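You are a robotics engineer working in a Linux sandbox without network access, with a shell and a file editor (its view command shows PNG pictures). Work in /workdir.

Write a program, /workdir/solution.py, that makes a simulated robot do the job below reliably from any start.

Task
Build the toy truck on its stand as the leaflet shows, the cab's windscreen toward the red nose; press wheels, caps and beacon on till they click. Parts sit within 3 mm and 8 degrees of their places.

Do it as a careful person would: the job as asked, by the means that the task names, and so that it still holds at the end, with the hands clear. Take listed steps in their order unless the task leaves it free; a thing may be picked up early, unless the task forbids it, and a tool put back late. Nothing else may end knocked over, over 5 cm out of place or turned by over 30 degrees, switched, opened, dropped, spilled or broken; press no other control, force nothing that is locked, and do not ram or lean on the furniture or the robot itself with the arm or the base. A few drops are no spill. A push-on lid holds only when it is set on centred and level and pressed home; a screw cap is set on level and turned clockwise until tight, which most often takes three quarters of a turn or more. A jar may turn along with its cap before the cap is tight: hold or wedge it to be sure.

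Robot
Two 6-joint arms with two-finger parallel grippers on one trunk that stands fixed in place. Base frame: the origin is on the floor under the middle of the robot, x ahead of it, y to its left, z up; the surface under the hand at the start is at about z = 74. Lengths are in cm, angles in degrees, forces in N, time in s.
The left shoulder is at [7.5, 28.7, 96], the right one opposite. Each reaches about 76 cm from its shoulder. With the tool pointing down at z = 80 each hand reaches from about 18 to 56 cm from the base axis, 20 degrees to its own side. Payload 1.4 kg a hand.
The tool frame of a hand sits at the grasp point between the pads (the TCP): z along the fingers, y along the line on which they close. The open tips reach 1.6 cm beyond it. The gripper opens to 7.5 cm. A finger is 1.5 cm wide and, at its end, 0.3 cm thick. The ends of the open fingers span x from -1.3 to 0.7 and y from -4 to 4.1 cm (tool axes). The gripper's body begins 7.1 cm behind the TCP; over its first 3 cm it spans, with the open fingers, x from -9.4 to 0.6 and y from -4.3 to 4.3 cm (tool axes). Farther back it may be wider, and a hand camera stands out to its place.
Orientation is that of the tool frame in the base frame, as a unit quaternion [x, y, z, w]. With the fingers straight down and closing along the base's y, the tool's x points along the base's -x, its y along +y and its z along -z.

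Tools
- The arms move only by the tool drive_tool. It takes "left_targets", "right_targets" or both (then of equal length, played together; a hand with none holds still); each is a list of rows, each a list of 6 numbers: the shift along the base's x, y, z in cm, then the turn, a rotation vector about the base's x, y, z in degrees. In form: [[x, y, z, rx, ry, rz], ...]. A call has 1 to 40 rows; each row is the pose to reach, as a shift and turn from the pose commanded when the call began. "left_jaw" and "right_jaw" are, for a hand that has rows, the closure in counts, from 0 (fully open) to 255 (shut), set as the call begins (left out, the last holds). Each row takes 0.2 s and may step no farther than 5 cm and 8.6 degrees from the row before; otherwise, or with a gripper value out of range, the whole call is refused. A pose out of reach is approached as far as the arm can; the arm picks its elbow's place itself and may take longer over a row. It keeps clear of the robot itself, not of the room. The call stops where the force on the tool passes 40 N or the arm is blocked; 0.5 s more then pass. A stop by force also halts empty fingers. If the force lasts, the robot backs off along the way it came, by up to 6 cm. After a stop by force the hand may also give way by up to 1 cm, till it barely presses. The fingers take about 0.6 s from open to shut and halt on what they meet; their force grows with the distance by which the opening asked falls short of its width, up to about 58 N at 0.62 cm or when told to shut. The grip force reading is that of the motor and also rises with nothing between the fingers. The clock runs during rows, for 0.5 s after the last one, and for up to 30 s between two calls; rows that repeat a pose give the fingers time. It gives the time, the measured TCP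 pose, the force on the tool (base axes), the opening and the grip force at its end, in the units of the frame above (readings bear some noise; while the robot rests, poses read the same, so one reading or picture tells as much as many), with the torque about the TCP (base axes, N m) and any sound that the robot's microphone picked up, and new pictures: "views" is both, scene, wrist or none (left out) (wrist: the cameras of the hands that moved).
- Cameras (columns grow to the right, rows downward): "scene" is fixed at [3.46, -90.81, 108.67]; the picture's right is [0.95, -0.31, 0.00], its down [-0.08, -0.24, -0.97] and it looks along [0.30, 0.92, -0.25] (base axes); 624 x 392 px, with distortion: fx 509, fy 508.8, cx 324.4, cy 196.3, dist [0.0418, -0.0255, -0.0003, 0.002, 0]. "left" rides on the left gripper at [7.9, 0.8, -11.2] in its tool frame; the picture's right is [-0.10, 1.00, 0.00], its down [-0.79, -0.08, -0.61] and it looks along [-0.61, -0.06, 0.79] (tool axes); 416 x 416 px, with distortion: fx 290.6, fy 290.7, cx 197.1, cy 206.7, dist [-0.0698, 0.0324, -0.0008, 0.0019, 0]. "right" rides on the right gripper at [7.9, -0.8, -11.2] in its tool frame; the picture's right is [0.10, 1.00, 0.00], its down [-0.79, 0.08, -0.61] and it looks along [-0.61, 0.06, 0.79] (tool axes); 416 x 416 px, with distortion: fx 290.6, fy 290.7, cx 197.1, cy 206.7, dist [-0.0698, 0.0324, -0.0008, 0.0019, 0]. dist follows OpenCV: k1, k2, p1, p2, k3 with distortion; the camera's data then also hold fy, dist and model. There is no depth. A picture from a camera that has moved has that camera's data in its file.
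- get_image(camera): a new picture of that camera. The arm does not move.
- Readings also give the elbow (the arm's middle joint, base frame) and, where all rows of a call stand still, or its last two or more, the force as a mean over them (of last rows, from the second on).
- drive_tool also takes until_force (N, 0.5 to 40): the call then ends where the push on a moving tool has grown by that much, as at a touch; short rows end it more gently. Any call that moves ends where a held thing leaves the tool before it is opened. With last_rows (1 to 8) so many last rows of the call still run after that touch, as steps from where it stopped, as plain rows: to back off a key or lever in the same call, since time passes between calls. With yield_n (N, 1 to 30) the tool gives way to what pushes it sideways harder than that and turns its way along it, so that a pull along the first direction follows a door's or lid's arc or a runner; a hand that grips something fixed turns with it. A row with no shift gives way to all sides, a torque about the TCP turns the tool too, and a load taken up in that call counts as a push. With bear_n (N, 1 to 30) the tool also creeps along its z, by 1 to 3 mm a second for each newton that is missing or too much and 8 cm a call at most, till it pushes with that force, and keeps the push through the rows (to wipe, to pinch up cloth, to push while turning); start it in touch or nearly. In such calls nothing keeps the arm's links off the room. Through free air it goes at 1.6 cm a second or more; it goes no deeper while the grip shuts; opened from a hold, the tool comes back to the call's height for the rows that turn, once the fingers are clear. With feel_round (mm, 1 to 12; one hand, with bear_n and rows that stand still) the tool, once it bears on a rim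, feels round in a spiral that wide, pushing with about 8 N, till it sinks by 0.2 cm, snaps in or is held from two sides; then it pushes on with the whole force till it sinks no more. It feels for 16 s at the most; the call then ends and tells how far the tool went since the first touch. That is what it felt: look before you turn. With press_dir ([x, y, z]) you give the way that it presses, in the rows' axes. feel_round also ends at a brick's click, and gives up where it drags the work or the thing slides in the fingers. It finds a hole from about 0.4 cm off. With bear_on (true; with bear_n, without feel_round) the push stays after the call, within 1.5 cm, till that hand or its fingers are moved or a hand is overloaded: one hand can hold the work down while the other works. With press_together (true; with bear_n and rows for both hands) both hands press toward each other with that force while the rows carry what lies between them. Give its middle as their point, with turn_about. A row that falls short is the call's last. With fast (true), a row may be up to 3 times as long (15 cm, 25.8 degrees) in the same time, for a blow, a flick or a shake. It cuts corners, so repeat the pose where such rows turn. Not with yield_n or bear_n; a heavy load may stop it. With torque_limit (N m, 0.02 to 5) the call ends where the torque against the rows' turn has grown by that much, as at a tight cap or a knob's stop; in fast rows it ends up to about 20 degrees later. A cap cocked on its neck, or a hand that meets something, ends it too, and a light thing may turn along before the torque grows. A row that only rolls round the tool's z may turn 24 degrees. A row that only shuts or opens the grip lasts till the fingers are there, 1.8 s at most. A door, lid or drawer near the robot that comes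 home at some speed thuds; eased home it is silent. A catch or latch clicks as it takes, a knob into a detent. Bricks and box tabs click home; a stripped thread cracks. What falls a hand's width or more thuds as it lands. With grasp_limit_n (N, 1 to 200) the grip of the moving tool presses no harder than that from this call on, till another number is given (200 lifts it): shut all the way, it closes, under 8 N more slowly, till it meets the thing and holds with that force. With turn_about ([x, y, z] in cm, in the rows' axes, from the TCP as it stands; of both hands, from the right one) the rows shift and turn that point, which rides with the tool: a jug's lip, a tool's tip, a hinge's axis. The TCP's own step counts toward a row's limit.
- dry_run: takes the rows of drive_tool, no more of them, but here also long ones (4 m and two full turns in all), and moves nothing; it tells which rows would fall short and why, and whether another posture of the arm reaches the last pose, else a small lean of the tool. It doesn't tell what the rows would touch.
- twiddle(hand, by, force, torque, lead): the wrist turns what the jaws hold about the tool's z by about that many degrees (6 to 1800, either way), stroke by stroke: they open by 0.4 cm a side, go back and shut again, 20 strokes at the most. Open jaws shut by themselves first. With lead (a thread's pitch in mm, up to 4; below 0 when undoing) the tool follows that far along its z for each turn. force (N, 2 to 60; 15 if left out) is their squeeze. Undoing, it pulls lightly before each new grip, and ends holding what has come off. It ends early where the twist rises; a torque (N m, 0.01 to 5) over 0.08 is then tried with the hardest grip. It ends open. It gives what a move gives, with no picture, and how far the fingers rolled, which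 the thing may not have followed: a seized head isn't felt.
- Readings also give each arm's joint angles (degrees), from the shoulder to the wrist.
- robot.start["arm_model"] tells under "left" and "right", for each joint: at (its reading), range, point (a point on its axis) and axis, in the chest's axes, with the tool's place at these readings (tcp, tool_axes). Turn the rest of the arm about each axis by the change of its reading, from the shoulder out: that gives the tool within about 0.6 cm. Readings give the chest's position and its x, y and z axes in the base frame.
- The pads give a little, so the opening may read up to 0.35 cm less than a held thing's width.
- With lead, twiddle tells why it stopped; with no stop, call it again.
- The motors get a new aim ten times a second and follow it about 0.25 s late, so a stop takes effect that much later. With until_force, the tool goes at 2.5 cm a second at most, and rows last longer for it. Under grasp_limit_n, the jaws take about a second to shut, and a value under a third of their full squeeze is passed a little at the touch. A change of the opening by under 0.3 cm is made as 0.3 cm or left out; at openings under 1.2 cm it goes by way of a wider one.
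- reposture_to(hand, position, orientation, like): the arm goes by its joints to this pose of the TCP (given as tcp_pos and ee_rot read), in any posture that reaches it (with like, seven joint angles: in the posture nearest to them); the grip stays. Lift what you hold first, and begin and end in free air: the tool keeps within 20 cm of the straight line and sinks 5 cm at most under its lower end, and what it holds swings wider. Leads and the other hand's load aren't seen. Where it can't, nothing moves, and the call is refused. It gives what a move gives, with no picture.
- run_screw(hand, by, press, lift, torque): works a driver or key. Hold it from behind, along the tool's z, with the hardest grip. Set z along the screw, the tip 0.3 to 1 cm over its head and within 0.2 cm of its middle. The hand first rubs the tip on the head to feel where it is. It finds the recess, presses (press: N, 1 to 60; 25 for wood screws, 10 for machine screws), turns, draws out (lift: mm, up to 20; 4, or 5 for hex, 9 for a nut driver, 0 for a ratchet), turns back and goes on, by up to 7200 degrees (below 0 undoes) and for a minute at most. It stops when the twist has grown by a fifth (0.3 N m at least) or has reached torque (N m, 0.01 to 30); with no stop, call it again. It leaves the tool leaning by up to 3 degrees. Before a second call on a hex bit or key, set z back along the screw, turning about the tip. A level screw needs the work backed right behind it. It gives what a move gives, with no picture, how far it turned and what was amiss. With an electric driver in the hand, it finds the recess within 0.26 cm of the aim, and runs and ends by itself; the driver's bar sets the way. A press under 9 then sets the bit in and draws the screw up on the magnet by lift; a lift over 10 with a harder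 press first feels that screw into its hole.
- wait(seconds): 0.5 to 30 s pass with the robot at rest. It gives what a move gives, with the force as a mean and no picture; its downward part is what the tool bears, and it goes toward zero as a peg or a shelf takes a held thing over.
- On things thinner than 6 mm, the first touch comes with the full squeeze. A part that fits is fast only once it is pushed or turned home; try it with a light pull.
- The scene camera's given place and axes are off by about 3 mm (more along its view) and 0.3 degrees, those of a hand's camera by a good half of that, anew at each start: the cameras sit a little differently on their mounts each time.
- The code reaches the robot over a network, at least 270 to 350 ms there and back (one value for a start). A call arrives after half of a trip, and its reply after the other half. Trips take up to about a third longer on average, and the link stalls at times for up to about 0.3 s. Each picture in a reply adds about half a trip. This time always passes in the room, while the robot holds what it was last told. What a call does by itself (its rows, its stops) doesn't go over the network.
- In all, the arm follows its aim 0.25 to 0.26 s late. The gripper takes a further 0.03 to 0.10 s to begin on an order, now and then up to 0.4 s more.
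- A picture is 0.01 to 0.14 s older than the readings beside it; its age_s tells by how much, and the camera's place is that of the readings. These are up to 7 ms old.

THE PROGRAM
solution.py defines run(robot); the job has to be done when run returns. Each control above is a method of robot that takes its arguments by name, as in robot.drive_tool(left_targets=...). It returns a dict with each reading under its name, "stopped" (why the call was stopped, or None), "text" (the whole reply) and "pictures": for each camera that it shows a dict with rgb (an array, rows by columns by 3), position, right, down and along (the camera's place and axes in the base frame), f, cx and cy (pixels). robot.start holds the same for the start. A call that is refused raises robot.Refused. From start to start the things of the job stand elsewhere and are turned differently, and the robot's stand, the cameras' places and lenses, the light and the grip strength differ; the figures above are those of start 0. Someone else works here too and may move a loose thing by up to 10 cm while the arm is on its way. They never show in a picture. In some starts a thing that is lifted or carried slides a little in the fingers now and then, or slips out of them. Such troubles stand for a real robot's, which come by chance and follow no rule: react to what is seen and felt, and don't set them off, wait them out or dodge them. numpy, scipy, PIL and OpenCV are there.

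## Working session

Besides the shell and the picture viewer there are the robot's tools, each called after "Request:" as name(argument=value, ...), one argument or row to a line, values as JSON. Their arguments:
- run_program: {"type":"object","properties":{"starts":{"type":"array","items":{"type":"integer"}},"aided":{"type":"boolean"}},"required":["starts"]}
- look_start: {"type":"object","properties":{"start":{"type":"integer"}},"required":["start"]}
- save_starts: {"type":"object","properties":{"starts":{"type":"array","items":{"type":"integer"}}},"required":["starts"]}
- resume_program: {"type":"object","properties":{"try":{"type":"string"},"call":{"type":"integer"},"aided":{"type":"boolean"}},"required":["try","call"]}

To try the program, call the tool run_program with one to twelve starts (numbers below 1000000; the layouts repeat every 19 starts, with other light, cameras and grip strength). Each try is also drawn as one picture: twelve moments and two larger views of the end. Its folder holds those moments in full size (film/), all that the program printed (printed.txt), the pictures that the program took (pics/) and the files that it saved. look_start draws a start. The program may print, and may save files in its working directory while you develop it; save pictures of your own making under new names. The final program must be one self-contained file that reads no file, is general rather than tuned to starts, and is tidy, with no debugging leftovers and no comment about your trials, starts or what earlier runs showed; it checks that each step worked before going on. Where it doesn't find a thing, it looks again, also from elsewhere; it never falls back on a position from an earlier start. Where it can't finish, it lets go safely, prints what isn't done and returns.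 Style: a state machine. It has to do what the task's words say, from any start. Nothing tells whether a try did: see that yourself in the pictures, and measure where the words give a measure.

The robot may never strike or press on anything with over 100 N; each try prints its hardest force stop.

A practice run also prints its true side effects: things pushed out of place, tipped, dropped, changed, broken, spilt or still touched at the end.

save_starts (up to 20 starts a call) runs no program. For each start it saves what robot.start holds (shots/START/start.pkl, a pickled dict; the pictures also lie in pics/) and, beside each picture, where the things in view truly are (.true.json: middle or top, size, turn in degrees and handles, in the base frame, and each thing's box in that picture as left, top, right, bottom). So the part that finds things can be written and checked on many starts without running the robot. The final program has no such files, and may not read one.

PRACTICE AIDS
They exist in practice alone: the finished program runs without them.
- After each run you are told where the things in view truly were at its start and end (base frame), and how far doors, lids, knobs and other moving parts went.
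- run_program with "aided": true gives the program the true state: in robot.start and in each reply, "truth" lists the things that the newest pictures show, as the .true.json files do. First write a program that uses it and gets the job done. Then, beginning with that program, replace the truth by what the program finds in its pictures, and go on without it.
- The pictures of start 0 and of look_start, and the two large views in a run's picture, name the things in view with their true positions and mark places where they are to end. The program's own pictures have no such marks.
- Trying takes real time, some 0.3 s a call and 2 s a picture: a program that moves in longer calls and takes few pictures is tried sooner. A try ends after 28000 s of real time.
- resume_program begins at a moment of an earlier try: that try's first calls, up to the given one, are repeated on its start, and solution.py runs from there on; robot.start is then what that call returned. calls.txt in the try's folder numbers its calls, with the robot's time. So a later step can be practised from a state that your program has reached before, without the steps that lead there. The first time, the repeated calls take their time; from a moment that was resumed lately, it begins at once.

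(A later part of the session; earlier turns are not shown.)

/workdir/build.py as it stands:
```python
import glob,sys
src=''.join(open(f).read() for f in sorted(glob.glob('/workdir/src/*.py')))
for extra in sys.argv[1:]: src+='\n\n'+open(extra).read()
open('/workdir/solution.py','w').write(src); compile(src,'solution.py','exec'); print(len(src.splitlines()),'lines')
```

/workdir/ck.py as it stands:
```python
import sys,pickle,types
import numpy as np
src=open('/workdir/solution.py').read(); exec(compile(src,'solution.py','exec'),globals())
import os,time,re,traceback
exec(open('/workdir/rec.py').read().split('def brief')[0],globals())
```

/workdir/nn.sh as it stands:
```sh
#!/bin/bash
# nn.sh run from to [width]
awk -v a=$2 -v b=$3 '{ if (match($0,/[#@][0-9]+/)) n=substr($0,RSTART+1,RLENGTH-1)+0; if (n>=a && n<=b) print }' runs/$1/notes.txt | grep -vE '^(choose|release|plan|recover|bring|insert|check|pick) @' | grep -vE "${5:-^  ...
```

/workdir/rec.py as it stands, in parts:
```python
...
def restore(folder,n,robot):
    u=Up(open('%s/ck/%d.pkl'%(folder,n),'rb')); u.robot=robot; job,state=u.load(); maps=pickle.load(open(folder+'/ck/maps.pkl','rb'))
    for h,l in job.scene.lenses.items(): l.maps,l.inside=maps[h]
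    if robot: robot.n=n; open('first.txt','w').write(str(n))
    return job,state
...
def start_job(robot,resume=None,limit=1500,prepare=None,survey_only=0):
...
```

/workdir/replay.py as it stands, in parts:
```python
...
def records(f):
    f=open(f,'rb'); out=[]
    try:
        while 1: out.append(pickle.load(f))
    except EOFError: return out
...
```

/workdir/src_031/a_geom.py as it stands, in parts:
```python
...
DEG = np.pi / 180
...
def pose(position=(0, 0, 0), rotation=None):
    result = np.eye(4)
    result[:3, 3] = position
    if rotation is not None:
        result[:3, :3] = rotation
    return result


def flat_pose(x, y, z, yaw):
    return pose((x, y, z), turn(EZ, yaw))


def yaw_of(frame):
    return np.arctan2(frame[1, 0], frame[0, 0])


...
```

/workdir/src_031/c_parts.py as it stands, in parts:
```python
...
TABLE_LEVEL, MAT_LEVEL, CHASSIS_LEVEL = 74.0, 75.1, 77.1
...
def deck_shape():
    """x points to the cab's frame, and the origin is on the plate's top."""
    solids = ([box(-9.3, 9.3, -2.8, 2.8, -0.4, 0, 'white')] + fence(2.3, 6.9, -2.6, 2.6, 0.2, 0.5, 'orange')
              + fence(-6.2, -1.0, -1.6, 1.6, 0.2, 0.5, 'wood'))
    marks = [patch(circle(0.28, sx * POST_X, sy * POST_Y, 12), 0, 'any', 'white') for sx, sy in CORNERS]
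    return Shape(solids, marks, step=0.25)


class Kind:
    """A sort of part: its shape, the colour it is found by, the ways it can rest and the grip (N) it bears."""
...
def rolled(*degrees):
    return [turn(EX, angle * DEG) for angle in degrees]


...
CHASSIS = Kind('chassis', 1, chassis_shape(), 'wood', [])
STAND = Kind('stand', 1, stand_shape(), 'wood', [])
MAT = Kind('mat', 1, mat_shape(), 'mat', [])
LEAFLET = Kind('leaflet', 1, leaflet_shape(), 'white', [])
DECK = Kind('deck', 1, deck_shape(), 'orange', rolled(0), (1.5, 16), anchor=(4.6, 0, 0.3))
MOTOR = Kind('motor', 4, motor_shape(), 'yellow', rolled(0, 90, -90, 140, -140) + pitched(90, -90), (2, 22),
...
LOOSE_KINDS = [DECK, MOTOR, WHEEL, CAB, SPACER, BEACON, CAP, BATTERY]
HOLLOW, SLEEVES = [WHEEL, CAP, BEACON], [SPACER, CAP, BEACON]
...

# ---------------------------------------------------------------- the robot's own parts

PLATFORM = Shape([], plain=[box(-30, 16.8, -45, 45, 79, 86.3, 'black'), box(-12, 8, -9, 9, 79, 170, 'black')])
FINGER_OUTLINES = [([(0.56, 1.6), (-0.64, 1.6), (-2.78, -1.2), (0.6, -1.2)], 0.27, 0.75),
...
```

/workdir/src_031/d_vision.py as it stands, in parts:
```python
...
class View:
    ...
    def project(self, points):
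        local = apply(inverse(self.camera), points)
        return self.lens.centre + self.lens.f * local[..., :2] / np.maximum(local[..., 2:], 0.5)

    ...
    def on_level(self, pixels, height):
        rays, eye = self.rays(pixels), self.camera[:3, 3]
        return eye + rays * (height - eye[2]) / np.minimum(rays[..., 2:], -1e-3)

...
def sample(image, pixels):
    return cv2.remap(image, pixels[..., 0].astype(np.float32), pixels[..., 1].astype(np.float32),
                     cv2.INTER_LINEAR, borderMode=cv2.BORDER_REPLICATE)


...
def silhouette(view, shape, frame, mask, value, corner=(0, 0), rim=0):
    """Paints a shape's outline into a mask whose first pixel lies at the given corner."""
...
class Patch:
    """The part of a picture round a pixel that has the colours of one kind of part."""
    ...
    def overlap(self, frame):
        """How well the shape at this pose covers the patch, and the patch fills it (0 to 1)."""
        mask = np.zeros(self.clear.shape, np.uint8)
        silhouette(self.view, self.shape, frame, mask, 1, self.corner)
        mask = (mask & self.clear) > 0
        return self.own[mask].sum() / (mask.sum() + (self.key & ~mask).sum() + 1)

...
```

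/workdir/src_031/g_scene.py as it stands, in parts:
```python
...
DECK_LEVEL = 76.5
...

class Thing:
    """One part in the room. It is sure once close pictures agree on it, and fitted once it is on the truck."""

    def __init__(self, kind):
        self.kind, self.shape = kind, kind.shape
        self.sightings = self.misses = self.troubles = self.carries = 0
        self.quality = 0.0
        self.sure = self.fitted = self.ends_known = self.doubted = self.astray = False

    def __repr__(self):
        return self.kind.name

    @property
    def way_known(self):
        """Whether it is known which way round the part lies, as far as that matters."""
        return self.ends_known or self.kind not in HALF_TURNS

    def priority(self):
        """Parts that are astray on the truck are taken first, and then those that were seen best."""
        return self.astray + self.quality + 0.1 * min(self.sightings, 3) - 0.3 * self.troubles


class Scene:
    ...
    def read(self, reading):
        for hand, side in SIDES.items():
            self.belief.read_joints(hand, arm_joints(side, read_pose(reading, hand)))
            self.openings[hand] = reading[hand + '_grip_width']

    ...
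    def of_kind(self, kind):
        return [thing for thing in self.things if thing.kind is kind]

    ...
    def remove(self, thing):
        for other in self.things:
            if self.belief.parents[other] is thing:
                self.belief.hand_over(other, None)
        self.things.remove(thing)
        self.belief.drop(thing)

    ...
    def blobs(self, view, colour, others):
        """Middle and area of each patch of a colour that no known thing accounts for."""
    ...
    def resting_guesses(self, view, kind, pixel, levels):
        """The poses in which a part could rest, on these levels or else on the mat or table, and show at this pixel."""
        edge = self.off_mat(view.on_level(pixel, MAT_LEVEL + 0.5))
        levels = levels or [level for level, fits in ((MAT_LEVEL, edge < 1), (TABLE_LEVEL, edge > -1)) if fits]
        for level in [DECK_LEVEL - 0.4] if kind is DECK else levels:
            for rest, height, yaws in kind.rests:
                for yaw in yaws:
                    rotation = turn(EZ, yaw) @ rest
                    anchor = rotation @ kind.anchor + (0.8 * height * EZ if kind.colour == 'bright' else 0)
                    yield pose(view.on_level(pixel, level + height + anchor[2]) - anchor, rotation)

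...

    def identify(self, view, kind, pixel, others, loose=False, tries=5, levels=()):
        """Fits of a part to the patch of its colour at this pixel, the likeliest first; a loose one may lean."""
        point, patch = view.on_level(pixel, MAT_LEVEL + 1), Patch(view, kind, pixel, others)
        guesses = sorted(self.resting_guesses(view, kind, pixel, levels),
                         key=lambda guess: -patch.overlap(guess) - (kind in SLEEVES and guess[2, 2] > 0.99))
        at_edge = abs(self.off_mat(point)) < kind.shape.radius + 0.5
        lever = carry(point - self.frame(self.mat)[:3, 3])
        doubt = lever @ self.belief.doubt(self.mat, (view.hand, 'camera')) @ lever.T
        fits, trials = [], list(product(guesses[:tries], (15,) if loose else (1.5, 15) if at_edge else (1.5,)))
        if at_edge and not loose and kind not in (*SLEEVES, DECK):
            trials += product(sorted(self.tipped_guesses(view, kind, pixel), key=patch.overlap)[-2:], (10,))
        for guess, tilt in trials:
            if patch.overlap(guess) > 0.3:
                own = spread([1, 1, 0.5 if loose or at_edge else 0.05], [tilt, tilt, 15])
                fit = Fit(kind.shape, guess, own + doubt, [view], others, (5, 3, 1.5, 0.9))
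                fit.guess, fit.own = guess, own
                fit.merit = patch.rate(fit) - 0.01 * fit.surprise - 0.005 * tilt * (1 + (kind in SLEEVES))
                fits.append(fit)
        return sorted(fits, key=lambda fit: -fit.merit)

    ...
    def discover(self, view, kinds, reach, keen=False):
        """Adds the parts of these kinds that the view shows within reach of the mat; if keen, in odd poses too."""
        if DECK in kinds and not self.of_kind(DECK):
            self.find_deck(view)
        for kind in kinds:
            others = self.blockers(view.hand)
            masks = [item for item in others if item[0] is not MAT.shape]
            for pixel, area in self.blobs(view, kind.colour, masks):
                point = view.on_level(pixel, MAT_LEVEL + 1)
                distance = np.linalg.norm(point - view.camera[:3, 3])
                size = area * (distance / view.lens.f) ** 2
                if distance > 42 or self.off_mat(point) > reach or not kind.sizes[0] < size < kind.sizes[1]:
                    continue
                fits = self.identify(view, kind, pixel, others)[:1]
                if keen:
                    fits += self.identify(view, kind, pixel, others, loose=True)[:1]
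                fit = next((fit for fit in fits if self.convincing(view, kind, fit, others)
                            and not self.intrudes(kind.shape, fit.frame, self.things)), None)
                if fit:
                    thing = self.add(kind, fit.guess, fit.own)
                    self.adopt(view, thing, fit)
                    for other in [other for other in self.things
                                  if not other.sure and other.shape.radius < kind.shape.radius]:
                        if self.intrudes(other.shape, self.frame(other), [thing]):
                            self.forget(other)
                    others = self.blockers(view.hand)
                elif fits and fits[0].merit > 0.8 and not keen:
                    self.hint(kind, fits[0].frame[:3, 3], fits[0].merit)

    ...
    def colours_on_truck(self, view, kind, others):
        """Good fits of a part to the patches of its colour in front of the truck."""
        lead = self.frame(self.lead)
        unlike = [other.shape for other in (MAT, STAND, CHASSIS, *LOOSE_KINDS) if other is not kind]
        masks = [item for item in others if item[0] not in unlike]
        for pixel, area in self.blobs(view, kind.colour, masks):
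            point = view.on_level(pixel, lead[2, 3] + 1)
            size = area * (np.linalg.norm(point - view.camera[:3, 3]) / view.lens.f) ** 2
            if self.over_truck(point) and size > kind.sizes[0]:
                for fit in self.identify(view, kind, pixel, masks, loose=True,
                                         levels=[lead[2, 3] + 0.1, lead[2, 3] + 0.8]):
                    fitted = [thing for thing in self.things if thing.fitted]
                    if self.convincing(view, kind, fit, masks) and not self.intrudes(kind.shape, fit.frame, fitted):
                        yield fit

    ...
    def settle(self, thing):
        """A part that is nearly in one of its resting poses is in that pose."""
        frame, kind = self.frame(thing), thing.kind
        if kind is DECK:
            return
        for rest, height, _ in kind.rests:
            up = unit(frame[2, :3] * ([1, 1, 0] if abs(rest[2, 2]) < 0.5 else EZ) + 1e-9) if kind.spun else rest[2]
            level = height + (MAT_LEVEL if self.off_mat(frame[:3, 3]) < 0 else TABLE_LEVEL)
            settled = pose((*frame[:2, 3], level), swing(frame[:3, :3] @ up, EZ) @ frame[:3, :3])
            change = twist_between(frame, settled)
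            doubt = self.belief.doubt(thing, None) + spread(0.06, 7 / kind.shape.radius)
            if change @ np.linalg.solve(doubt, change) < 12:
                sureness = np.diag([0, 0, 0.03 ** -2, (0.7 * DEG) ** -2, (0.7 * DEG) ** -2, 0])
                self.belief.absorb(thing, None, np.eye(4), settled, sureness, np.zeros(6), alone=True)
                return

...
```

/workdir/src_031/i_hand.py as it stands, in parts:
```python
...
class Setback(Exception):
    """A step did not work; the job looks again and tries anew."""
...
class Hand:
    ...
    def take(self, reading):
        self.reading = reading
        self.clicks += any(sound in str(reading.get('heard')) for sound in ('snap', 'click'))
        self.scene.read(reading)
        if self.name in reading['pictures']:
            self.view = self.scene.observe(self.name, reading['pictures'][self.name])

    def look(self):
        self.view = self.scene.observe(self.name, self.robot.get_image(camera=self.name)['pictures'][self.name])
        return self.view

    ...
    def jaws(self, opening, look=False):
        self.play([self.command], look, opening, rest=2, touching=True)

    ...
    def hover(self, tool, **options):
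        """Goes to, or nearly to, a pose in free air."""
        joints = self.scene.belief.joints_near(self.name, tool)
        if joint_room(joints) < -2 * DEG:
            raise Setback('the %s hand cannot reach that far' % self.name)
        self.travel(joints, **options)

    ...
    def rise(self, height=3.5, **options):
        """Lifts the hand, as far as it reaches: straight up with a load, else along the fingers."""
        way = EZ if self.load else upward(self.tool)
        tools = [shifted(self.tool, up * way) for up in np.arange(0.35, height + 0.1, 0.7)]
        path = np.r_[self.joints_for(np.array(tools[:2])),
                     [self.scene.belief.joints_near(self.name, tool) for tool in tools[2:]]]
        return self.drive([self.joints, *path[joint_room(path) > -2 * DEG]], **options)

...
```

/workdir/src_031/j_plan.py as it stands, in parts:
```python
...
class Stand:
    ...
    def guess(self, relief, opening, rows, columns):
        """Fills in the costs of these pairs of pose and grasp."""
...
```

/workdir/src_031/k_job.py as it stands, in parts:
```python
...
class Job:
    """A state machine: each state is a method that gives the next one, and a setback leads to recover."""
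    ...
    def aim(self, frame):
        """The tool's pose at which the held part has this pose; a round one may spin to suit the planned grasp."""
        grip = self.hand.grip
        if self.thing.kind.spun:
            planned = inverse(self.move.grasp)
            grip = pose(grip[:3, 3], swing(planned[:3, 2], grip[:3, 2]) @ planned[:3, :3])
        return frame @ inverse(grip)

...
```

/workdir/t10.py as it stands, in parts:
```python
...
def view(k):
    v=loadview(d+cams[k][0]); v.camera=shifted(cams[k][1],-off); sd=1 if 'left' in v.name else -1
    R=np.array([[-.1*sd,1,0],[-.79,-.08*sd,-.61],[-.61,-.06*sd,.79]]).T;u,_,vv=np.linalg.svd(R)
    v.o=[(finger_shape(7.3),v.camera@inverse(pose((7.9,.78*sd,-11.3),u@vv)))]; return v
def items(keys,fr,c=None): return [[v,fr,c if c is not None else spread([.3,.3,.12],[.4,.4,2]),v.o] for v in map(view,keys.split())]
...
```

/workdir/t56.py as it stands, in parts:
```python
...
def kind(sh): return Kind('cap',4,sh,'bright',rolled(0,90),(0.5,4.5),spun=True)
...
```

```bash
cd /workdir; cat p.sh; ./p.sh <<'E'
sub('c_parts',"""DECK = Kind('deck', 1, deck_shape(), 'orange', rolled(0), (1.5, 16), anchor=(4.6, 0, 0.3))""",
"""DECK = Kind('deck', 1, deck_shape(), 'orange', rolled(0), (1.5, 25), anchor=(4.6, 0, 0.3))""")
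sub('c_parts',"""
# ---------------------------------------------------------------- the robot's own parts
""","""DECK_PROBES = {
    'frame': [(4.6 + 2.2 * along, 2.5 * across, 0.3) for along, across in product(np.linspace(-1, 1, 7), repeat=2)
              if max(abs(along), abs(across)) > 0.9],
    'plate': [(along, across, 0) for along in (-8.9, -7.2, -5, -3.5, -2, 0, 1.3, 4, 5.2, 7.8, 8.9)
              for across in (-2.4, 0, 2.4) if not 2 < along < 7 or not across],
    'round': [(along, across, 0) for along in np.linspace(-9, 9, 9) for across in (-3.5, 3.5)]
    + [(along, across, 0) for along in (-10, 10) for across in (-2, 0, 2)],
}

# ---------------------------------------------------------------- the robot's own parts
""")
sub('g_scene',"""        for level in [DECK_LEVEL - 0.4] if kind is DECK else levels:
""","""        for level in levels:
""")
sub('g_scene','''    def identify(self, view, kind, pixel, others, loose=False, tries=5, levels=()):
        """Fits of a part to the patch of its colour at this pixel, the likeliest first; a loose one may lean."""
        point, patch = view.on_level(pixel, MAT_LEVEL + 1), Patch(view, kind, pixel, others)
''','''    def deck_guesses(self, view, pixel, others):
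        """The poses, at any height and tilt, in which the deck best suits the colours with its frame at this pixel."""
        clear = view.lens.inside.astype(np.uint8)
        for shape, frame in confusable(DECK, others):
            silhouette(view, shape, frame, clear, 0)
        orange, white = (cv2.GaussianBlur(np.where(clear, view.share(colour), 0.4), (0, 0), 2)
                         for colour in ('orange', 'white'))
        chance, scatter = np.random.default_rng(0), np.array([25, 25, 4, 50, 20, 180])
        trials = np.r_[pixel, MAT_LEVEL + 4, 0, 0, 0] + scatter * chance.uniform(-1, 1, (6000, 6))
        for share in (0.15, 0.08, 0.04, 0.02):
            turns = Rotation.from_euler('xyz', trials[:, 3:], degrees=True).as_matrix()
            places = view.on_level(trials[:, :2], trials[:, 2:3]) - turns @ DECK.anchor
            frame, plate, beside = (
                sample(image, view.project(probes @ turns.transpose(0, 2, 1) + places[:, None])).mean(axis=1)
                for image, probes in zip((orange, white, white), DECK_PROBES.values()))
            merits = frame * plate * (1 - beside)
            best = np.argsort(-merits)[:30]
            trials = trials[best].repeat(60, axis=0) + share * chance.normal(0, np.minimum(scatter, 50), (1800, 6))
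        return [pose(places[index], turns[index]) for index in best[::10] if merits[index] > 0.2]

    def identify(self, view, kind, pixel, others, loose=False, tries=5, levels=()):
        """Fits of a part to the patch of its colour at this pixel, the likeliest first; a loose one may lean."""
        point, patch = view.on_level(pixel, MAT_LEVEL + 1), Patch(view, kind, pixel, others)
''')
sub('g_scene','''        guesses = sorted(self.resting_guesses(view, kind, pixel, levels),
                         key=lambda guess: -patch.overlap(guess) - (kind in SLEEVES and guess[2, 2] > 0.99))
''','''        if kind is DECK:
            guesses, loose = self.deck_guesses(view, pixel, others), True
        else:
            guesses = sorted(self.resting_guesses(view, kind, pixel, levels),
                             key=lambda guess: -patch.overlap(guess) - (kind in SLEEVES and guess[2, 2] > 0.99))
''')
sub('g_scene',"kind not in (*SLEEVES, DECK):","kind not in SLEEVES:")
sub('g_scene','''            masks = [item for item in others if item[0] is not MAT.shape]
            for pixel, area in self.blobs(view, kind.colour, masks):''','''            masks = confusable(kind, others) if kind is DECK else [item for item in others if item[0] is not MAT.shape]
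            for pixel, area in self.blobs(view, kind.colour, masks):''')
sub('g_scene','''        lead = self.frame(self.lead)
        unlike = [other.shape for other in (MAT, STAND, CHASSIS, *LOOSE_KINDS) if other is not kind]
        masks = [item for item in others if item[0] not in unlike]
''','''        lead, masks = self.frame(self.lead), confusable(kind, others)
''')
sub('g_scene','''class Thing:
''','''def confusable(kind, others):
    """Out of shapes with their poses, all but the things that a part of this kind may lie on and stand out from."""
    unlike = [other.shape for other in (MAT, STAND, CHASSIS, *LOOSE_KINDS) if other is not kind]
    return [item for item in others if item[0] not in unlike]


class Thing:
''')
E
python3 build.py; cat > dk.py <<'E'
exec(open('ck.py').read())
from replay import records
import time
def dec(r): return dict(r,pictures={k:dict(p,rgb=cv2.imdecode(p['rgb'],1)) for k,p in r['pictures'].items()})
d='runs/033_start247'; log=records(d+'/log.pkl')
job,st=restore(d,402,None); sc=job.scene
for n in range(403,470):
    r=log[n][2]
    for name in r['pictures']:
        h=job.hands[name]; h.take(dec(r)); v=h.view
        t=time.time(); sc.discover(v,[DECK],9); t=time.time()-t
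        tr=r.get('truth') or []; tr=tr.get('things',[]) if isinstance(tr,dict) else tr
        tr=[x for x in tr if x['name']=='truck deck']
        got=sc.of_kind(DECK)
        print(n,name,v.anchored,'%.2fs'%t,[ (sc.frame(g)[:3,3],sc.frame(g)[:3,2],round(yaw_of(sc.frame(g))/DEG,1),round(g.quality,2)) for g in got],[x['centre'] for x in tr])
        for g in list(got): sc.remove(g)
E
export OMP_NUM_THREADS=1 OPENBLAS_NUM_THREADS=1; python3 dk.py
```

```text
#!/bin/bash
cd /workdir; { echo "from ed import *"; cat; } > /tmp/p.py; PYTHONPATH=.:$PYTHONPATH python3 /tmp/p.py 2>&1 | tail -3 | cut -c1-300
3323 lines
403 right True 0.76s [(array([39.997, -3.235, 80.979]), array([-0.09 ,  0.003,  0.996]), np.float64(-91.5), np.float64(0.72))] [[39.7, -2.8, 81.1]]
404 right True 0.65s [(array([40.029, -3.231, 80.776]), array([-0.108, -0.002,  0.994]), np.float64(-91.5), np.float64(0.73))] [[39.7, -2.8, 81.1]]
405 right True 0.75s [(array([39.986, -3.27 , 80.898]), array([-0.11 , -0.005,  0.994]), np.float64(-91.4), np.float64(0.72))] [[39.7, -2.8, 81.1]]
406 right True 0.58s [(array([40.038, -3.137, 80.807]), array([-0.109,  0.005,  0.994]), np.float64(-91.5), np.float64(0.73))] [[39.7, -2.8, 81.1]]
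407 right True 0.62s [(array([39.99 , -3.215, 80.978]), array([-0.109,  0.011,  0.994]), np.float64(-91.4), np.float64(0.7))] [[39.7, -2.8, 81.1]]
408 right True 0.65s [(array([40.003, -3.221, 80.975]), array([-0.104,  0.01 ,  0.995]), np.float64(-91.4), np.float64(0.72))] [[39.7, -2.8, 81.1]]
409 right True 0.62s [(array([40.013, -3.265, 80.964]), array([-0.083, -0.001,  0.997]), np.float64(-91.4), np.float64(0.65))] [[39.7, -2.8, 81.1]]
410 right True 0.60s [(array([40.093, -3.132, 80.76 ]), array([-0.114, -0.006,  0.993]), np.float64(-91.3), np.float64(0.67))] [[39.7, -2.8, 81.1]]
412 right True 0.19s [] [[39.7, -2.8, 81.1]]
413 right True 0.13s [] [[39.7, -2.8, 81.1]]
414 right True 0.01s [] [[39.7, -2.8, 81.1]]
415 right True 0.01s [] [[39.7, -2.8, 81.1]]
417 right True 0.05s [] [[39.7, -2.8, 81.1]]
418 right True 0.01s [] [[39.7, -2.8, 81.1]]
419 right True 0.01s [] [[39.7, -2.8, 81.1]]
420 right True 0.59s [(array([40.056, -3.159, 80.822]), array([-0.118, -0.007,  0.993]), np.float64(-91.2), np.float64(0.67))] [[39.7, -2.8, 81.1]]
421 right True 0.23s [] [[39.7, -2.8, 81.1]]
423 left True 0.44s [] [[39.7, -2.8, 81.1]]
424 left True 0.11s [] [[39.7, -2.8, 81.1]]
425 left True 0.01s [] [[39.7, -2.8, 81.1]]
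426 left True 0.01s [] [[39.7, -2.8, 81.1]]
427 left False 0.01s [] [[39.7, -2.8, 81.1]]
428 left False 0.01s [] [[39.7, -2.8, 81.1]]
430 left True 0.70s [(array([40.064, -3.257, 80.842]), array([-0.114,  0.001,  0.993]), np.float64(-91.4), np.float64(0.63))] [[39.7, -2.8, 81.1]]
431 left True 0.65s [(array([39.98 , -3.242, 81.029]), array([-0.105, -0.005,  0.994]), np.float64(-91.3), np.float64(0.66))] [[39.7, -2.8, 81.1]]
432 left True 0.66s [(array([40.115, -3.413, 80.614]), array([-0.119,  0.001,  0.993]), np.float64(-91.4), np.float64(0.6))] [[39.7, -2.8, 81.1]]
433 left True 0.61s [(array([40.016, -3.255, 80.969]), array([-0.104, -0.004,  0.995]), np.float64(-91.3), np.float64(0.67))] [[39.7, -2.8, 81.1]]
434 left True 0.83s [] [[39.7, -2.8, 81.1]]
435 left True 0.47s [] [[39.7, -2.8, 81.1]]
436 left True 0.53s [(array([40.008, -3.3  , 80.938]), array([-0.117,  0.001,  0.993]), np.float64(-91.5), np.float64(0.64))] [[39.7, -2.8, 81.1]]
437 left True 0.31s [] [[39.7, -2.8, 81.1]]
438 left True 0.66s [(array([40.076, -3.326, 80.842]), array([-0.122,  0.006,  0.993]), np.float64(-91.4), np.float64(0.71))] [[39.7, -2.8, 81.1]]
440 left True 0.05s [] [[39.7, -2.8, 81.1]]
441 left True 0.03s [] [[39.7, -2.8, 81.1]]
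442 left True 0.01s [] [[39.7, -2.8, 81.1]]
443 left True 0.05s [] [[39.7, -2.8, 81.1]]
444 left True 0.01s [] [[39.7, -2.8, 81.1]]
445 left True 0.01s [] [[39.7, -2.8, 81.1]]
446 left True 0.32s [] [[39.7, -2.8, 81.1]]
449 right True 0.48s [(array([40.087, -3.194, 80.698]), array([-0.14 ,  0.016,  0.99 ]), np.float64(-91.4), np.float64(0.58))] [[39.7, -2.8, 81.1]]
451 right True 0.32s [] [[39.7, -2.8, 81.1]]
452 right True 0.40s [] [[39.7, -2.8, 81.1]]
453 right True 0.38s [] [[39.7, -2.8, 81.1]]
454 right True 0.09s [] [[39.7, -2.8, 81.1]]
455 right False 0.01s [] [[39.7, -2.8, 81.1]]
456 right False 0.09s [] [[39.7, -2.8, 81.1]]
458 right True 0.67s [(array([40.04 , -3.248, 80.941]), array([-0.092,  0.002,  0.996]), np.float64(-91.4), np.float64(0.72))] [[39.7, -2.8, 81.1]]
459 right True 0.51s [(array([40.049, -3.246, 80.799]), array([-0.11 , -0.003,  0.994]), np.float64(-91.4), np.float64(0.74))] [[39.7, -2.8, 81.1]]
460 right True 0.67s [(array([40.034, -3.301, 80.826]), array([-0.105, -0.006,  0.994]), np.float64(-91.4), np.float64(0.72))] [[39.7, -2.8, 81.1]]
461 right True 0.66s [(array([40.043, -3.209, 80.901]), array([-0.106,  0.007,  0.994]), np.float64(-91.5), np.float64(0.73))] [[39.7, -2.8, 81.1]]
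462 right True 0.40s [] [[39.7, -2.8, 81.1]]
464 right True 0.01s [] [[39.7, -2.8, 81.1]]
466 right True 0.83s [(array([40.031, -3.197, 80.913]), array([-0.112,  0.003,  0.994]), np.float64(-91.5), np.float64(0.72))] [[39.7, -2.8, 81.1]]
467 right True 0.10s [] [[39.7, -2.8, 81.1]]
468 right True 0.14s [] [[39.7, -2.8, 81.1]]
469 right True 0.23s [] [[39.7, -2.8, 81.1]]
```

```bash
cd /workdir; cat > e3.py <<'E'
def run(robot):
    spec=eval(open('/workdir/resume.txt').read())
    def prepare(job):
        if spec.get('drop') is None: return
        real=Job.bring
        def bring(self):
            Job.bring=real
            sc=self.scene; self.tilt=np.eye(4)
            x,y,z,yaw=spec['drop']
            target=sc.frame(sc.chassis)@flat_pose(x,y,z,yaw*DEG)
            self.hand.hover(self.aim(target),look=True)
            load=self.hand.load; self.hand.load=None
            self.hand.jaws(7.4); self.hand.rise(2.0); self.hand.jaws(0); self.hand.look()
            self.hand.load=load
            raise Setback('dropped for practice')
        Job.bring=bring
    start_job(robot,resume=(spec['run'],spec['n'],spec['state']),limit=spec['limit'],prepare=prepare)
E
echo "dict(run='033_start247',n=399,state='bring',limit=445)" > resume.txt; python3 build.py rec.py e3.py; sed -n 395,404p runs/033_start247/calls.txt
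```

```text
3458 lines
395 1272.5 s drive_tool
396 1274.9 s drive_tool
397 1276.5 s drive_tool
398 1276.9 s get_image
399 1279.8 s drive_tool
400 1283.9 s drive_tool
401 1285.9 s drive_tool
402 1288.1 s drive_tool
403 1292.6 s drive_tool
404 1299.4 s drive_tool
```

Request:
resume_program(
  try="033_start247",
  call=399,
  aided=true,
)

```text
start 247: the program ran to its end; ended at 1418 s after 46 calls; force stops 0; side effects: truck cap4 is still touched; picture: runs/034_start247/film.png
truly, at the start (base frame, cm): drive motor middle [36.8, 27.0, 76.7], turned -163.0 degrees; drive motor middle [45.0, 12.2, 76.7], turned 100.0 degrees; drive motor middle [55.2, 33.3, 75.6], turned 73.0 degrees; drive motor middle [50.2, 14.5, 76.7], turned -85.0 degrees; spacer middle [23.7, -21.1, 76.2], turned 123.0 degrees; spacer middle [41.7, -39.2, 75.1], turned 164.0 degrees; spacer middle [42.7, -28.6, 76.2], turned -95.0 degrees; truck deck middle [29.0, -3.5, 76.6], turned -91.0 degrees; truck cab middle [48.2, -35.5, 77.3], turned 166.0 degrees; battery pack middle [31.9, -18.9, 75.9], turned 12.0 degrees; bottle cap wheel middle [26.7, 21.5, 75.9], turned -105.0 degrees; bottle cap wheel middle [24.2, 11.0, 75.9], turned 102.0 degrees; bottle cap wheel middle [36.5, 34.7, 74.8], turned -60.0 degrees; bottle cap wheel middle [35.8, 16.0, 75.9], turned -90.0 degrees; post cap middle [55.7, -9.7, 74.9], turned 34.0 degrees; post cap middle [49.8, -19.4, 75.8], turned 110.0 degrees
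truly, at the end (base frame, cm): drive motor middle [46.4, 0.6, 78.2], turned -90.0 degrees; drive motor middle [46.3, -7.7, 78.2], turned 89.0 degrees; drive motor middle [39.8, 0.6, 78.2], turned -90.0 degrees; drive motor middle [39.7, -7.6, 78.2], turned 89.0 degrees; spacer middle [41.0, -11.9, 78.2], turned -68.0 degrees; spacer middle [44.8, -12.0, 78.2], turned -97.0 degrees; truck deck middle [43.0, -3.5, 79.9], turned -91.0 degrees; truck cab middle [48.2, -35.5, 77.3], turned 166.0 degrees; battery pack middle [31.9, -18.9, 75.9], turned 12.0 degrees; bottle cap wheel middle [38.3, 2.7, 78.2], turned 90.0 degrees; bottle cap wheel middle [47.9, 2.7, 78.2], turned -90.0 degrees; bottle cap wheel middle [38.2, -9.6, 78.2], turned 89.0 degrees; bottle cap wheel middle [47.8, -9.8, 78.2], turned -91.0 degrees; post cap middle [55.7, -9.7, 74.9], turned 34.0 degrees; post cap middle [44.8, -11.9, 80.5], turned 140.0 degrees; post cap middle [35.3, -37.3, 75.8], turned -124.0 degrees
Setback: the deck slipped out of the fingers.
e.observe(self.name, self.robot.get_image(camera=self.name)['pictures'][self.name])
                                              ~~~~~~~~~~~~~~~~~~~~^^^^^^^^^^^^^^^^^^
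  File "solution.py", line 3341, in call
    if s.n>=s.limit or os.path.exists('/workdir/STOP'): raise Limit('dev limit')
                                                        ^^^^^^^^^^^^^^^^^^^^^^^^
<run_path>.Limit: dev limit

calls 445 real 146 cpu 29
```

```bash
cd /workdir; ./nn.sh 034_start247 399 445 200 | head -50; echo "dict(run='033_start247',n=399,state='bring',limit=432,drop=(0,-7.0,6,0))" > resume.txt
```

```text
 #400 drive_tool stop=stopped in row 7 (right hand): the held thing left the tool; the commanded pose is now the measured one
 SETBACK @401 bring: the deck slipped out of the fingers
look_over @402 deck right
study @406 deck right
 move deck right w 5.6 cost 0.5 z [0.11 0.17 -0.98] [0. 0.17 -0.99] from [40.6 -3.3 81.] to [43.3 -3.9 79.9] seat
 I jaws #411 5.47 58.1 
 I mouth deck #419 off [0.02 -0.05 1.35] ang [-0.1 0. 0.2] F [-1. 0. 1.] w 5.47 
 I adv #420 off [-0.01 -0.06 0.58] ang [-0. -0. -0.] F [4. -5. -0.] w 5.47 
 I adv #421 off [-0.03 -0.02 0.17] ang [0.1 0.1 -0.1] F [0. -1. 1.] w 5.47 
 I in #421 off [-0.03 -0.02 0.17] ang [0.1 0.1 -0.1] F [0. -1. 1.] w 5.47 
 I verdict #423 deck True 0.79822487
 I sits deck #423 off [-0.04 -0.01 0.02] ang [0.4 -0.2 -0.1] F [0. 1. -1.] w 6.08 
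study @423 cap right
 move cap right w 1.3 cost 0.9 z [0.04 -0.02 -1.] [0. -0. -1.] from [50.1 -19.8 75.8] to [45.1 -12.3 80.7] seat
 I jaws #428 1.18 58.3 
 I mouth cap #435 off [0.06 0.05 1.13] ang 0.3 F [-1. 1. 1.] w 1.18 
 I adv #436 off [-0.06 0.03 0.34] ang 0.2 F [1. -0. 1.] w 1.18 
 I adv #437 off [-0.06 -0.01 0.16] ang 0.2 F [-1. 0. 1.] w 1.18 
 I push #438 None [-0. -0. -18.] [0.1 -0.05 -0.11] heard: snap
 I in #438 off [0.05 0.1 -0.01] ang 0.1 F [2. -5. -0.] w 1.18 heard: snap
 I verdict #440 cap True 0.8588786
 I sits cap #440 off [-0.01 -0.02 -0.01] ang 0.3 F [-1. 0. -0.] w 1.86 
study @440 cap right
 move cap right w 1.3 cost 0.9 z [0.02 -0.01 -1.] [-0. -0. -1.] from [41.1 -34.9 75.7] to [41.3 -12.3 80.7] seat
 I jaws #445 1.18 58.4 
Traceback (most recent call last):
 File "solution.py", line 3437, in start_job
 job.run(getattr(job,state))
 ~~~~~~~^^^^^^^^^^^^^^^^^^^^
 File "solution.py", line 2729, in run
 state = state()
 File "solution.py", line 3402, in g
 try: r=f(self)
 ~^^^^^^
 File "solution.py", line 3078, in pick
 self.first_sight = hand.look()
 ~~~~~~~~~^^
 File "solution.py", line 2158, in look
 self.view = self.scene.observe(self.name, self.robot.get_image(camera=self.name)['pictures'][self.name])
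 ~~~~~~~~~~~~~~~~~~~~^^^^^^^^^^^^^^^^^^
 File "solution.py", line 3341, in call
 if s.n>=s.limit or os.path.exists('/workdir/STOP'): raise Limit('dev limit')
 ^^^^^^^^^^^^^^^^^^^^^^^^
<run_path>.Limit: dev limit
```

Request:
resume_program(
  try="033_start247",
  call=399,
  aided=true,
)

```text
start 247: the program ran to its end; ended at 1436 s after 33 calls; force stops 0; side effects: none; picture: runs/035_start247/film.png
truly, at the start (base frame, cm): drive motor middle [36.8, 27.0, 76.7], turned -163.0 degrees; drive motor middle [45.0, 12.2, 76.7], turned 100.0 degrees; drive motor middle [55.2, 33.3, 75.6], turned 73.0 degrees; drive motor middle [50.2, 14.5, 76.7], turned -85.0 degrees; spacer middle [23.7, -21.1, 76.2], turned 123.0 degrees; spacer middle [41.7, -39.2, 75.1], turned 164.0 degrees; spacer middle [42.7, -28.6, 76.2], turned -95.0 degrees; truck deck middle [29.0, -3.5, 76.6], turned -91.0 degrees; truck cab middle [48.2, -35.5, 77.3], turned 166.0 degrees; battery pack middle [31.9, -18.9, 75.9], turned 12.0 degrees; bottle cap wheel middle [26.7, 21.5, 75.9], turned -105.0 degrees; bottle cap wheel middle [24.2, 11.0, 75.9], turned 102.0 degrees; bottle cap wheel middle [36.5, 34.7, 74.8], turned -60.0 degrees; bottle cap wheel middle [35.8, 16.0, 75.9], turned -90.0 degrees; post cap middle [55.7, -9.7, 74.9], turned 34.0 degrees; post cap middle [49.8, -19.4, 75.8], turned 110.0 degrees
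truly, at the end (base frame, cm): drive motor middle [46.4, 0.6, 78.2], turned -90.0 degrees; drive motor middle [46.3, -7.7, 78.2], turned 89.0 degrees; drive motor middle [39.8, 0.6, 78.2], turned -90.0 degrees; drive motor middle [39.7, -7.6, 78.2], turned 89.0 degrees; spacer middle [45.0, 4.8, 78.2], turned -157.0 degrees; spacer middle [41.3, 4.9, 78.2], turned -65.0 degrees; spacer middle [41.0, -11.9, 78.2], turned -68.0 degrees; spacer middle [44.8, -12.0, 78.2], turned -98.0 degrees; truck deck middle [32.3, -3.3, 76.2], turned -98.0 degrees; truck cab middle [48.2, -35.5, 77.3], turned 166.0 degrees; battery pack middle [31.9, -18.9, 75.9], turned 12.0 degrees; bottle cap wheel middle [38.3, 2.7, 78.2], turned 90.0 degrees; bottle cap wheel middle [47.9, 2.7, 78.2], turned -90.0 degrees; bottle cap wheel middle [38.2, -9.6, 78.2], turned 89.0 degrees; bottle cap wheel middle [47.7, -9.8, 78.2], turned -91.0 degrees; post cap middle [55.7, -9.7, 74.9], turned 34.0 degrees
Setback: the deck slipped out of the fingers.
^^^^^^^^^^^^^^^^^^^^^^^^^^^^
  File "solution.py", line 2093, in play
    self.take(self.robot.drive_tool(**arguments))
              ~~~~~~~~~~~~~~~~~~~~~^^^^^^^^^^^^^
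  File "solution.py", line 3341, in call
    if s.n>=s.limit or os.path.exists('/workdir/STOP'): raise Limit('dev limit')
                                                        ^^^^^^^^^^^^^^^^^^^^^^^^
<run_path>.Limit: dev limit

calls 432 real 129 cpu 27
```

```bash
cd /workdir; cut -c1-200 runs/035_start247/notes.txt | grep -v "^ *File\|^    " | head -90
```

```text
  #400 drive_tool stop=stopped in row 6 (right hand): the held thing left the tool; the commanded pose is now the measured one
  #400 r cha:57,83/42/1 sta:71,93/21/1 dec:3,24/3/0! mot:61,88/55/0 mot:53,95/26/0 mot:50,59/34/1 mot:72,90/45/0 whe:70,95/25/1 spa:70,93/32/1 spa:72,96/19/0
recover @401 deck right
choose @402 deck right
look_over @402 deck right
  #403 r cha:59,83/110/0 sta:64,91/73/1 mot:64,90/58/0 mot:59,91/47/3 mot:65,83/59/0 mot:60,79/54/0 whe:69,96/24/0 whe:65,93/37/0 whe:78,94/32/0 spa:72,91/36/0 spa:76,100/36/0 spa:45,100/24/0 spa:56,9
  #404 r cha:56,84/120/0 sta:56,83/67/1 mot:59,87/56/0 mot:59,91/57/2 mot:55,72/53/1 mot:53,67/50/0 whe:75,94/25/1 whe:58,87/21/0 whe:62,90/29/0 whe:75,90/43/0 spa:60,86/32/0 spa:71,95/36/0 spa:57,100
  #405 r cha:57,84/111/1 sta:55,81/61/0 mot:66,94/62/0 mot:66,92/60/1 mot:57,71/54/0 mot:58,76/60/0 whe:68,95/24/0 whe:62,92/21/0 whe:56,79/31/0 whe:83,96/38/0 spa:55,99/35/0 spa:69,92/44/0 spa:54,100
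  #406 r cha:54,83/112/1 sta:51,82/52/1 mot:65,91/59/0 mot:61,89/51/0 mot:56,71/51/1 mot:62,80/56/0 whe:70,95/25/0 whe:60,95/21/0 whe:63,84/33/0 whe:65,77/37/0 spa:82,99/40/0 spa:74,99/30/0 spa:59,84/
choose @406 deck right
search @406 deck right
  #407 r cha:66,91/62/1 sta:57,96/39/1 mot:73,93/64/0 mot:64,97/34/1 mot:76,99/48/1 mot:76,93/59/0 whe:49,86/17/0 whe:68,94/27/1 whe:74,93/41/0 spa:81,98/39/0 spa:88,100/33/0
  #408 r cha:56,78/38/1 sta:53,89/31/3 mot:42,87/15/1 mot:59,87/47/0 whe:63,92/35/0 whe:77,92/42/1 spa:82,99/19/0 spa:84,100/28/0
  #409 r cha:72,84/33/0 sta:67,98/33/1 mot:34,74/10/0 mot:56,83/49/0 whe:77,94/33/0 whe:76,94/43/0 spa:40,100/8/0 bat:21,66/2/0!
choose @409 deck right
search @409 deck right
choose @409 deck right
search @409 deck right
  #410 r cha:64,92/49/0 sta:62,95/38/1 mot:57,91/14/0 mot:69,99/45/1 mot:67,89/53/0 whe:79,95/29/0 whe:78,93/43/0 spa:77,95/37/0 spa:75,99/27/0
  #412 r cha:53,88/77/2 sta:54,81/51/1 mot:21,63/2/0! mot:50,74/42/3 mot:56,86/45/1 whe:72,89/41/4 whe:42,93/3/0! spa:67,92/43/0 spa:65,95/41/0
  #413 r cha:56,80/44/0 sta:78,96/29/1 mot:42,99/3/0! mot:85,92/20/0 whe:71,84/31/0 spa:47,82/11/0 spa:65,84/42/0 bat:62,89/23/1
  #414 r cha:55,85/72/0 sta:56,96/18/1 whe:68,89/8/0 whe:83,94/11/1 spa:81,100/49/0 spa:80,98/50/0 bat:63,92/14/0 cap:69,88/49/0
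  #415 r cab:58,77/118/1 cap:81,96/57/0 cap:84,99/31/0
  #417 r cab:74,95/110/1 bat:51,93/9/0 bea:71,90/40/1 cap:73,95/52/0 cap:61,93/43/0
  #418 r cha:84,99/7/1 sta:51,81/7/1 bea:61,77/61/2 cap:61,84/24/0 cap:82,99/58/0
  #419 r cab:61,81/111/2 cap:78,94/55/0 cap:72,90/47/0 cap:71,92/27/0
  #420 r cha:66,91/52/1 sta:59,95/36/1 mot:56,92/17/0 mot:70,99/48/0 mot:66,90/53/0 whe:84,99/31/0 whe:81,96/45/0 spa:82,99/39/0 spa:76,99/28/0
  #421 r cha:56,86/100/1 sta:75,90/20/1 mot:69,88/50/1 mot:36,57/13/0! mot:50,86/27/1 mot:81,95/47/0 whe:63,93/21/0 whe:59,81/30/0 whe:68,96/18/1 whe:73,93/21/0 spa:31,74/9/0 spa:55,90/21/0 spa:84,98/
  #423 l cha:49,69/33/0 sta:48,66/29/0 mot:56,82/40/1 mot:32,60/5/0! whe:48,62/19/0 whe:62,80/9/0 spa:38,71/7/0 spa:68,87/19/0
  #424 l cha:48,86/24/0 sta:67,98/20/0 mot:50,73/11/0 whe:70,97/13/0 spa:65,100/43/0 spa:70,100/23/0
  #425 l 
  #426 l 
  #427 l NOGRID 
  #428 l NOGRID 
choose @428 deck left
look_over @428 deck left
  #430 l cha:51,83/81/1 sta:59,91/59/0 mot:63,86/57/0 mot:69,85/63/0 mot:72,90/40/0 mot:70,89/62/0 whe:59,90/21/0 whe:44,88/16/0 whe:73,96/9/0 whe:73,91/41/0 spa:60,96/39/0 spa:53,95/33/0 spa:52,99/26
  #431 l cha:53,82/97/0 sta:54,86/60/0 mot:54,84/43/1 mot:66,90/60/0 mot:57,77/50/0 mot:63,84/59/0 whe:58,90/21/0 whe:62,87/25/0 whe:74,90/42/0 spa:49,87/23/0 spa:56,87/34/0 spa:49,99/25/0 spa:49,99/2
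  #432 l cha:52,79/102/1 sta:55,89/46/0 mot:56,78/46/1 mot:66,93/60/1 mot:58,85/52/0 mot:57,71/50/1 whe:63,93/22/0 whe:55,90/20/0 whe:57,87/29/0 whe:70,91/36/0 spa:60,99/38/0 spa:62,90/38/0 spa:50,99/
Traceback (most recent call last):
<run_path>.Limit: dev limit
```

```bash
cd /workdir; python3 show.py 035_start247 4 1 - 400 403 404 407 409 410 420 430
```

```text
(no output)
```

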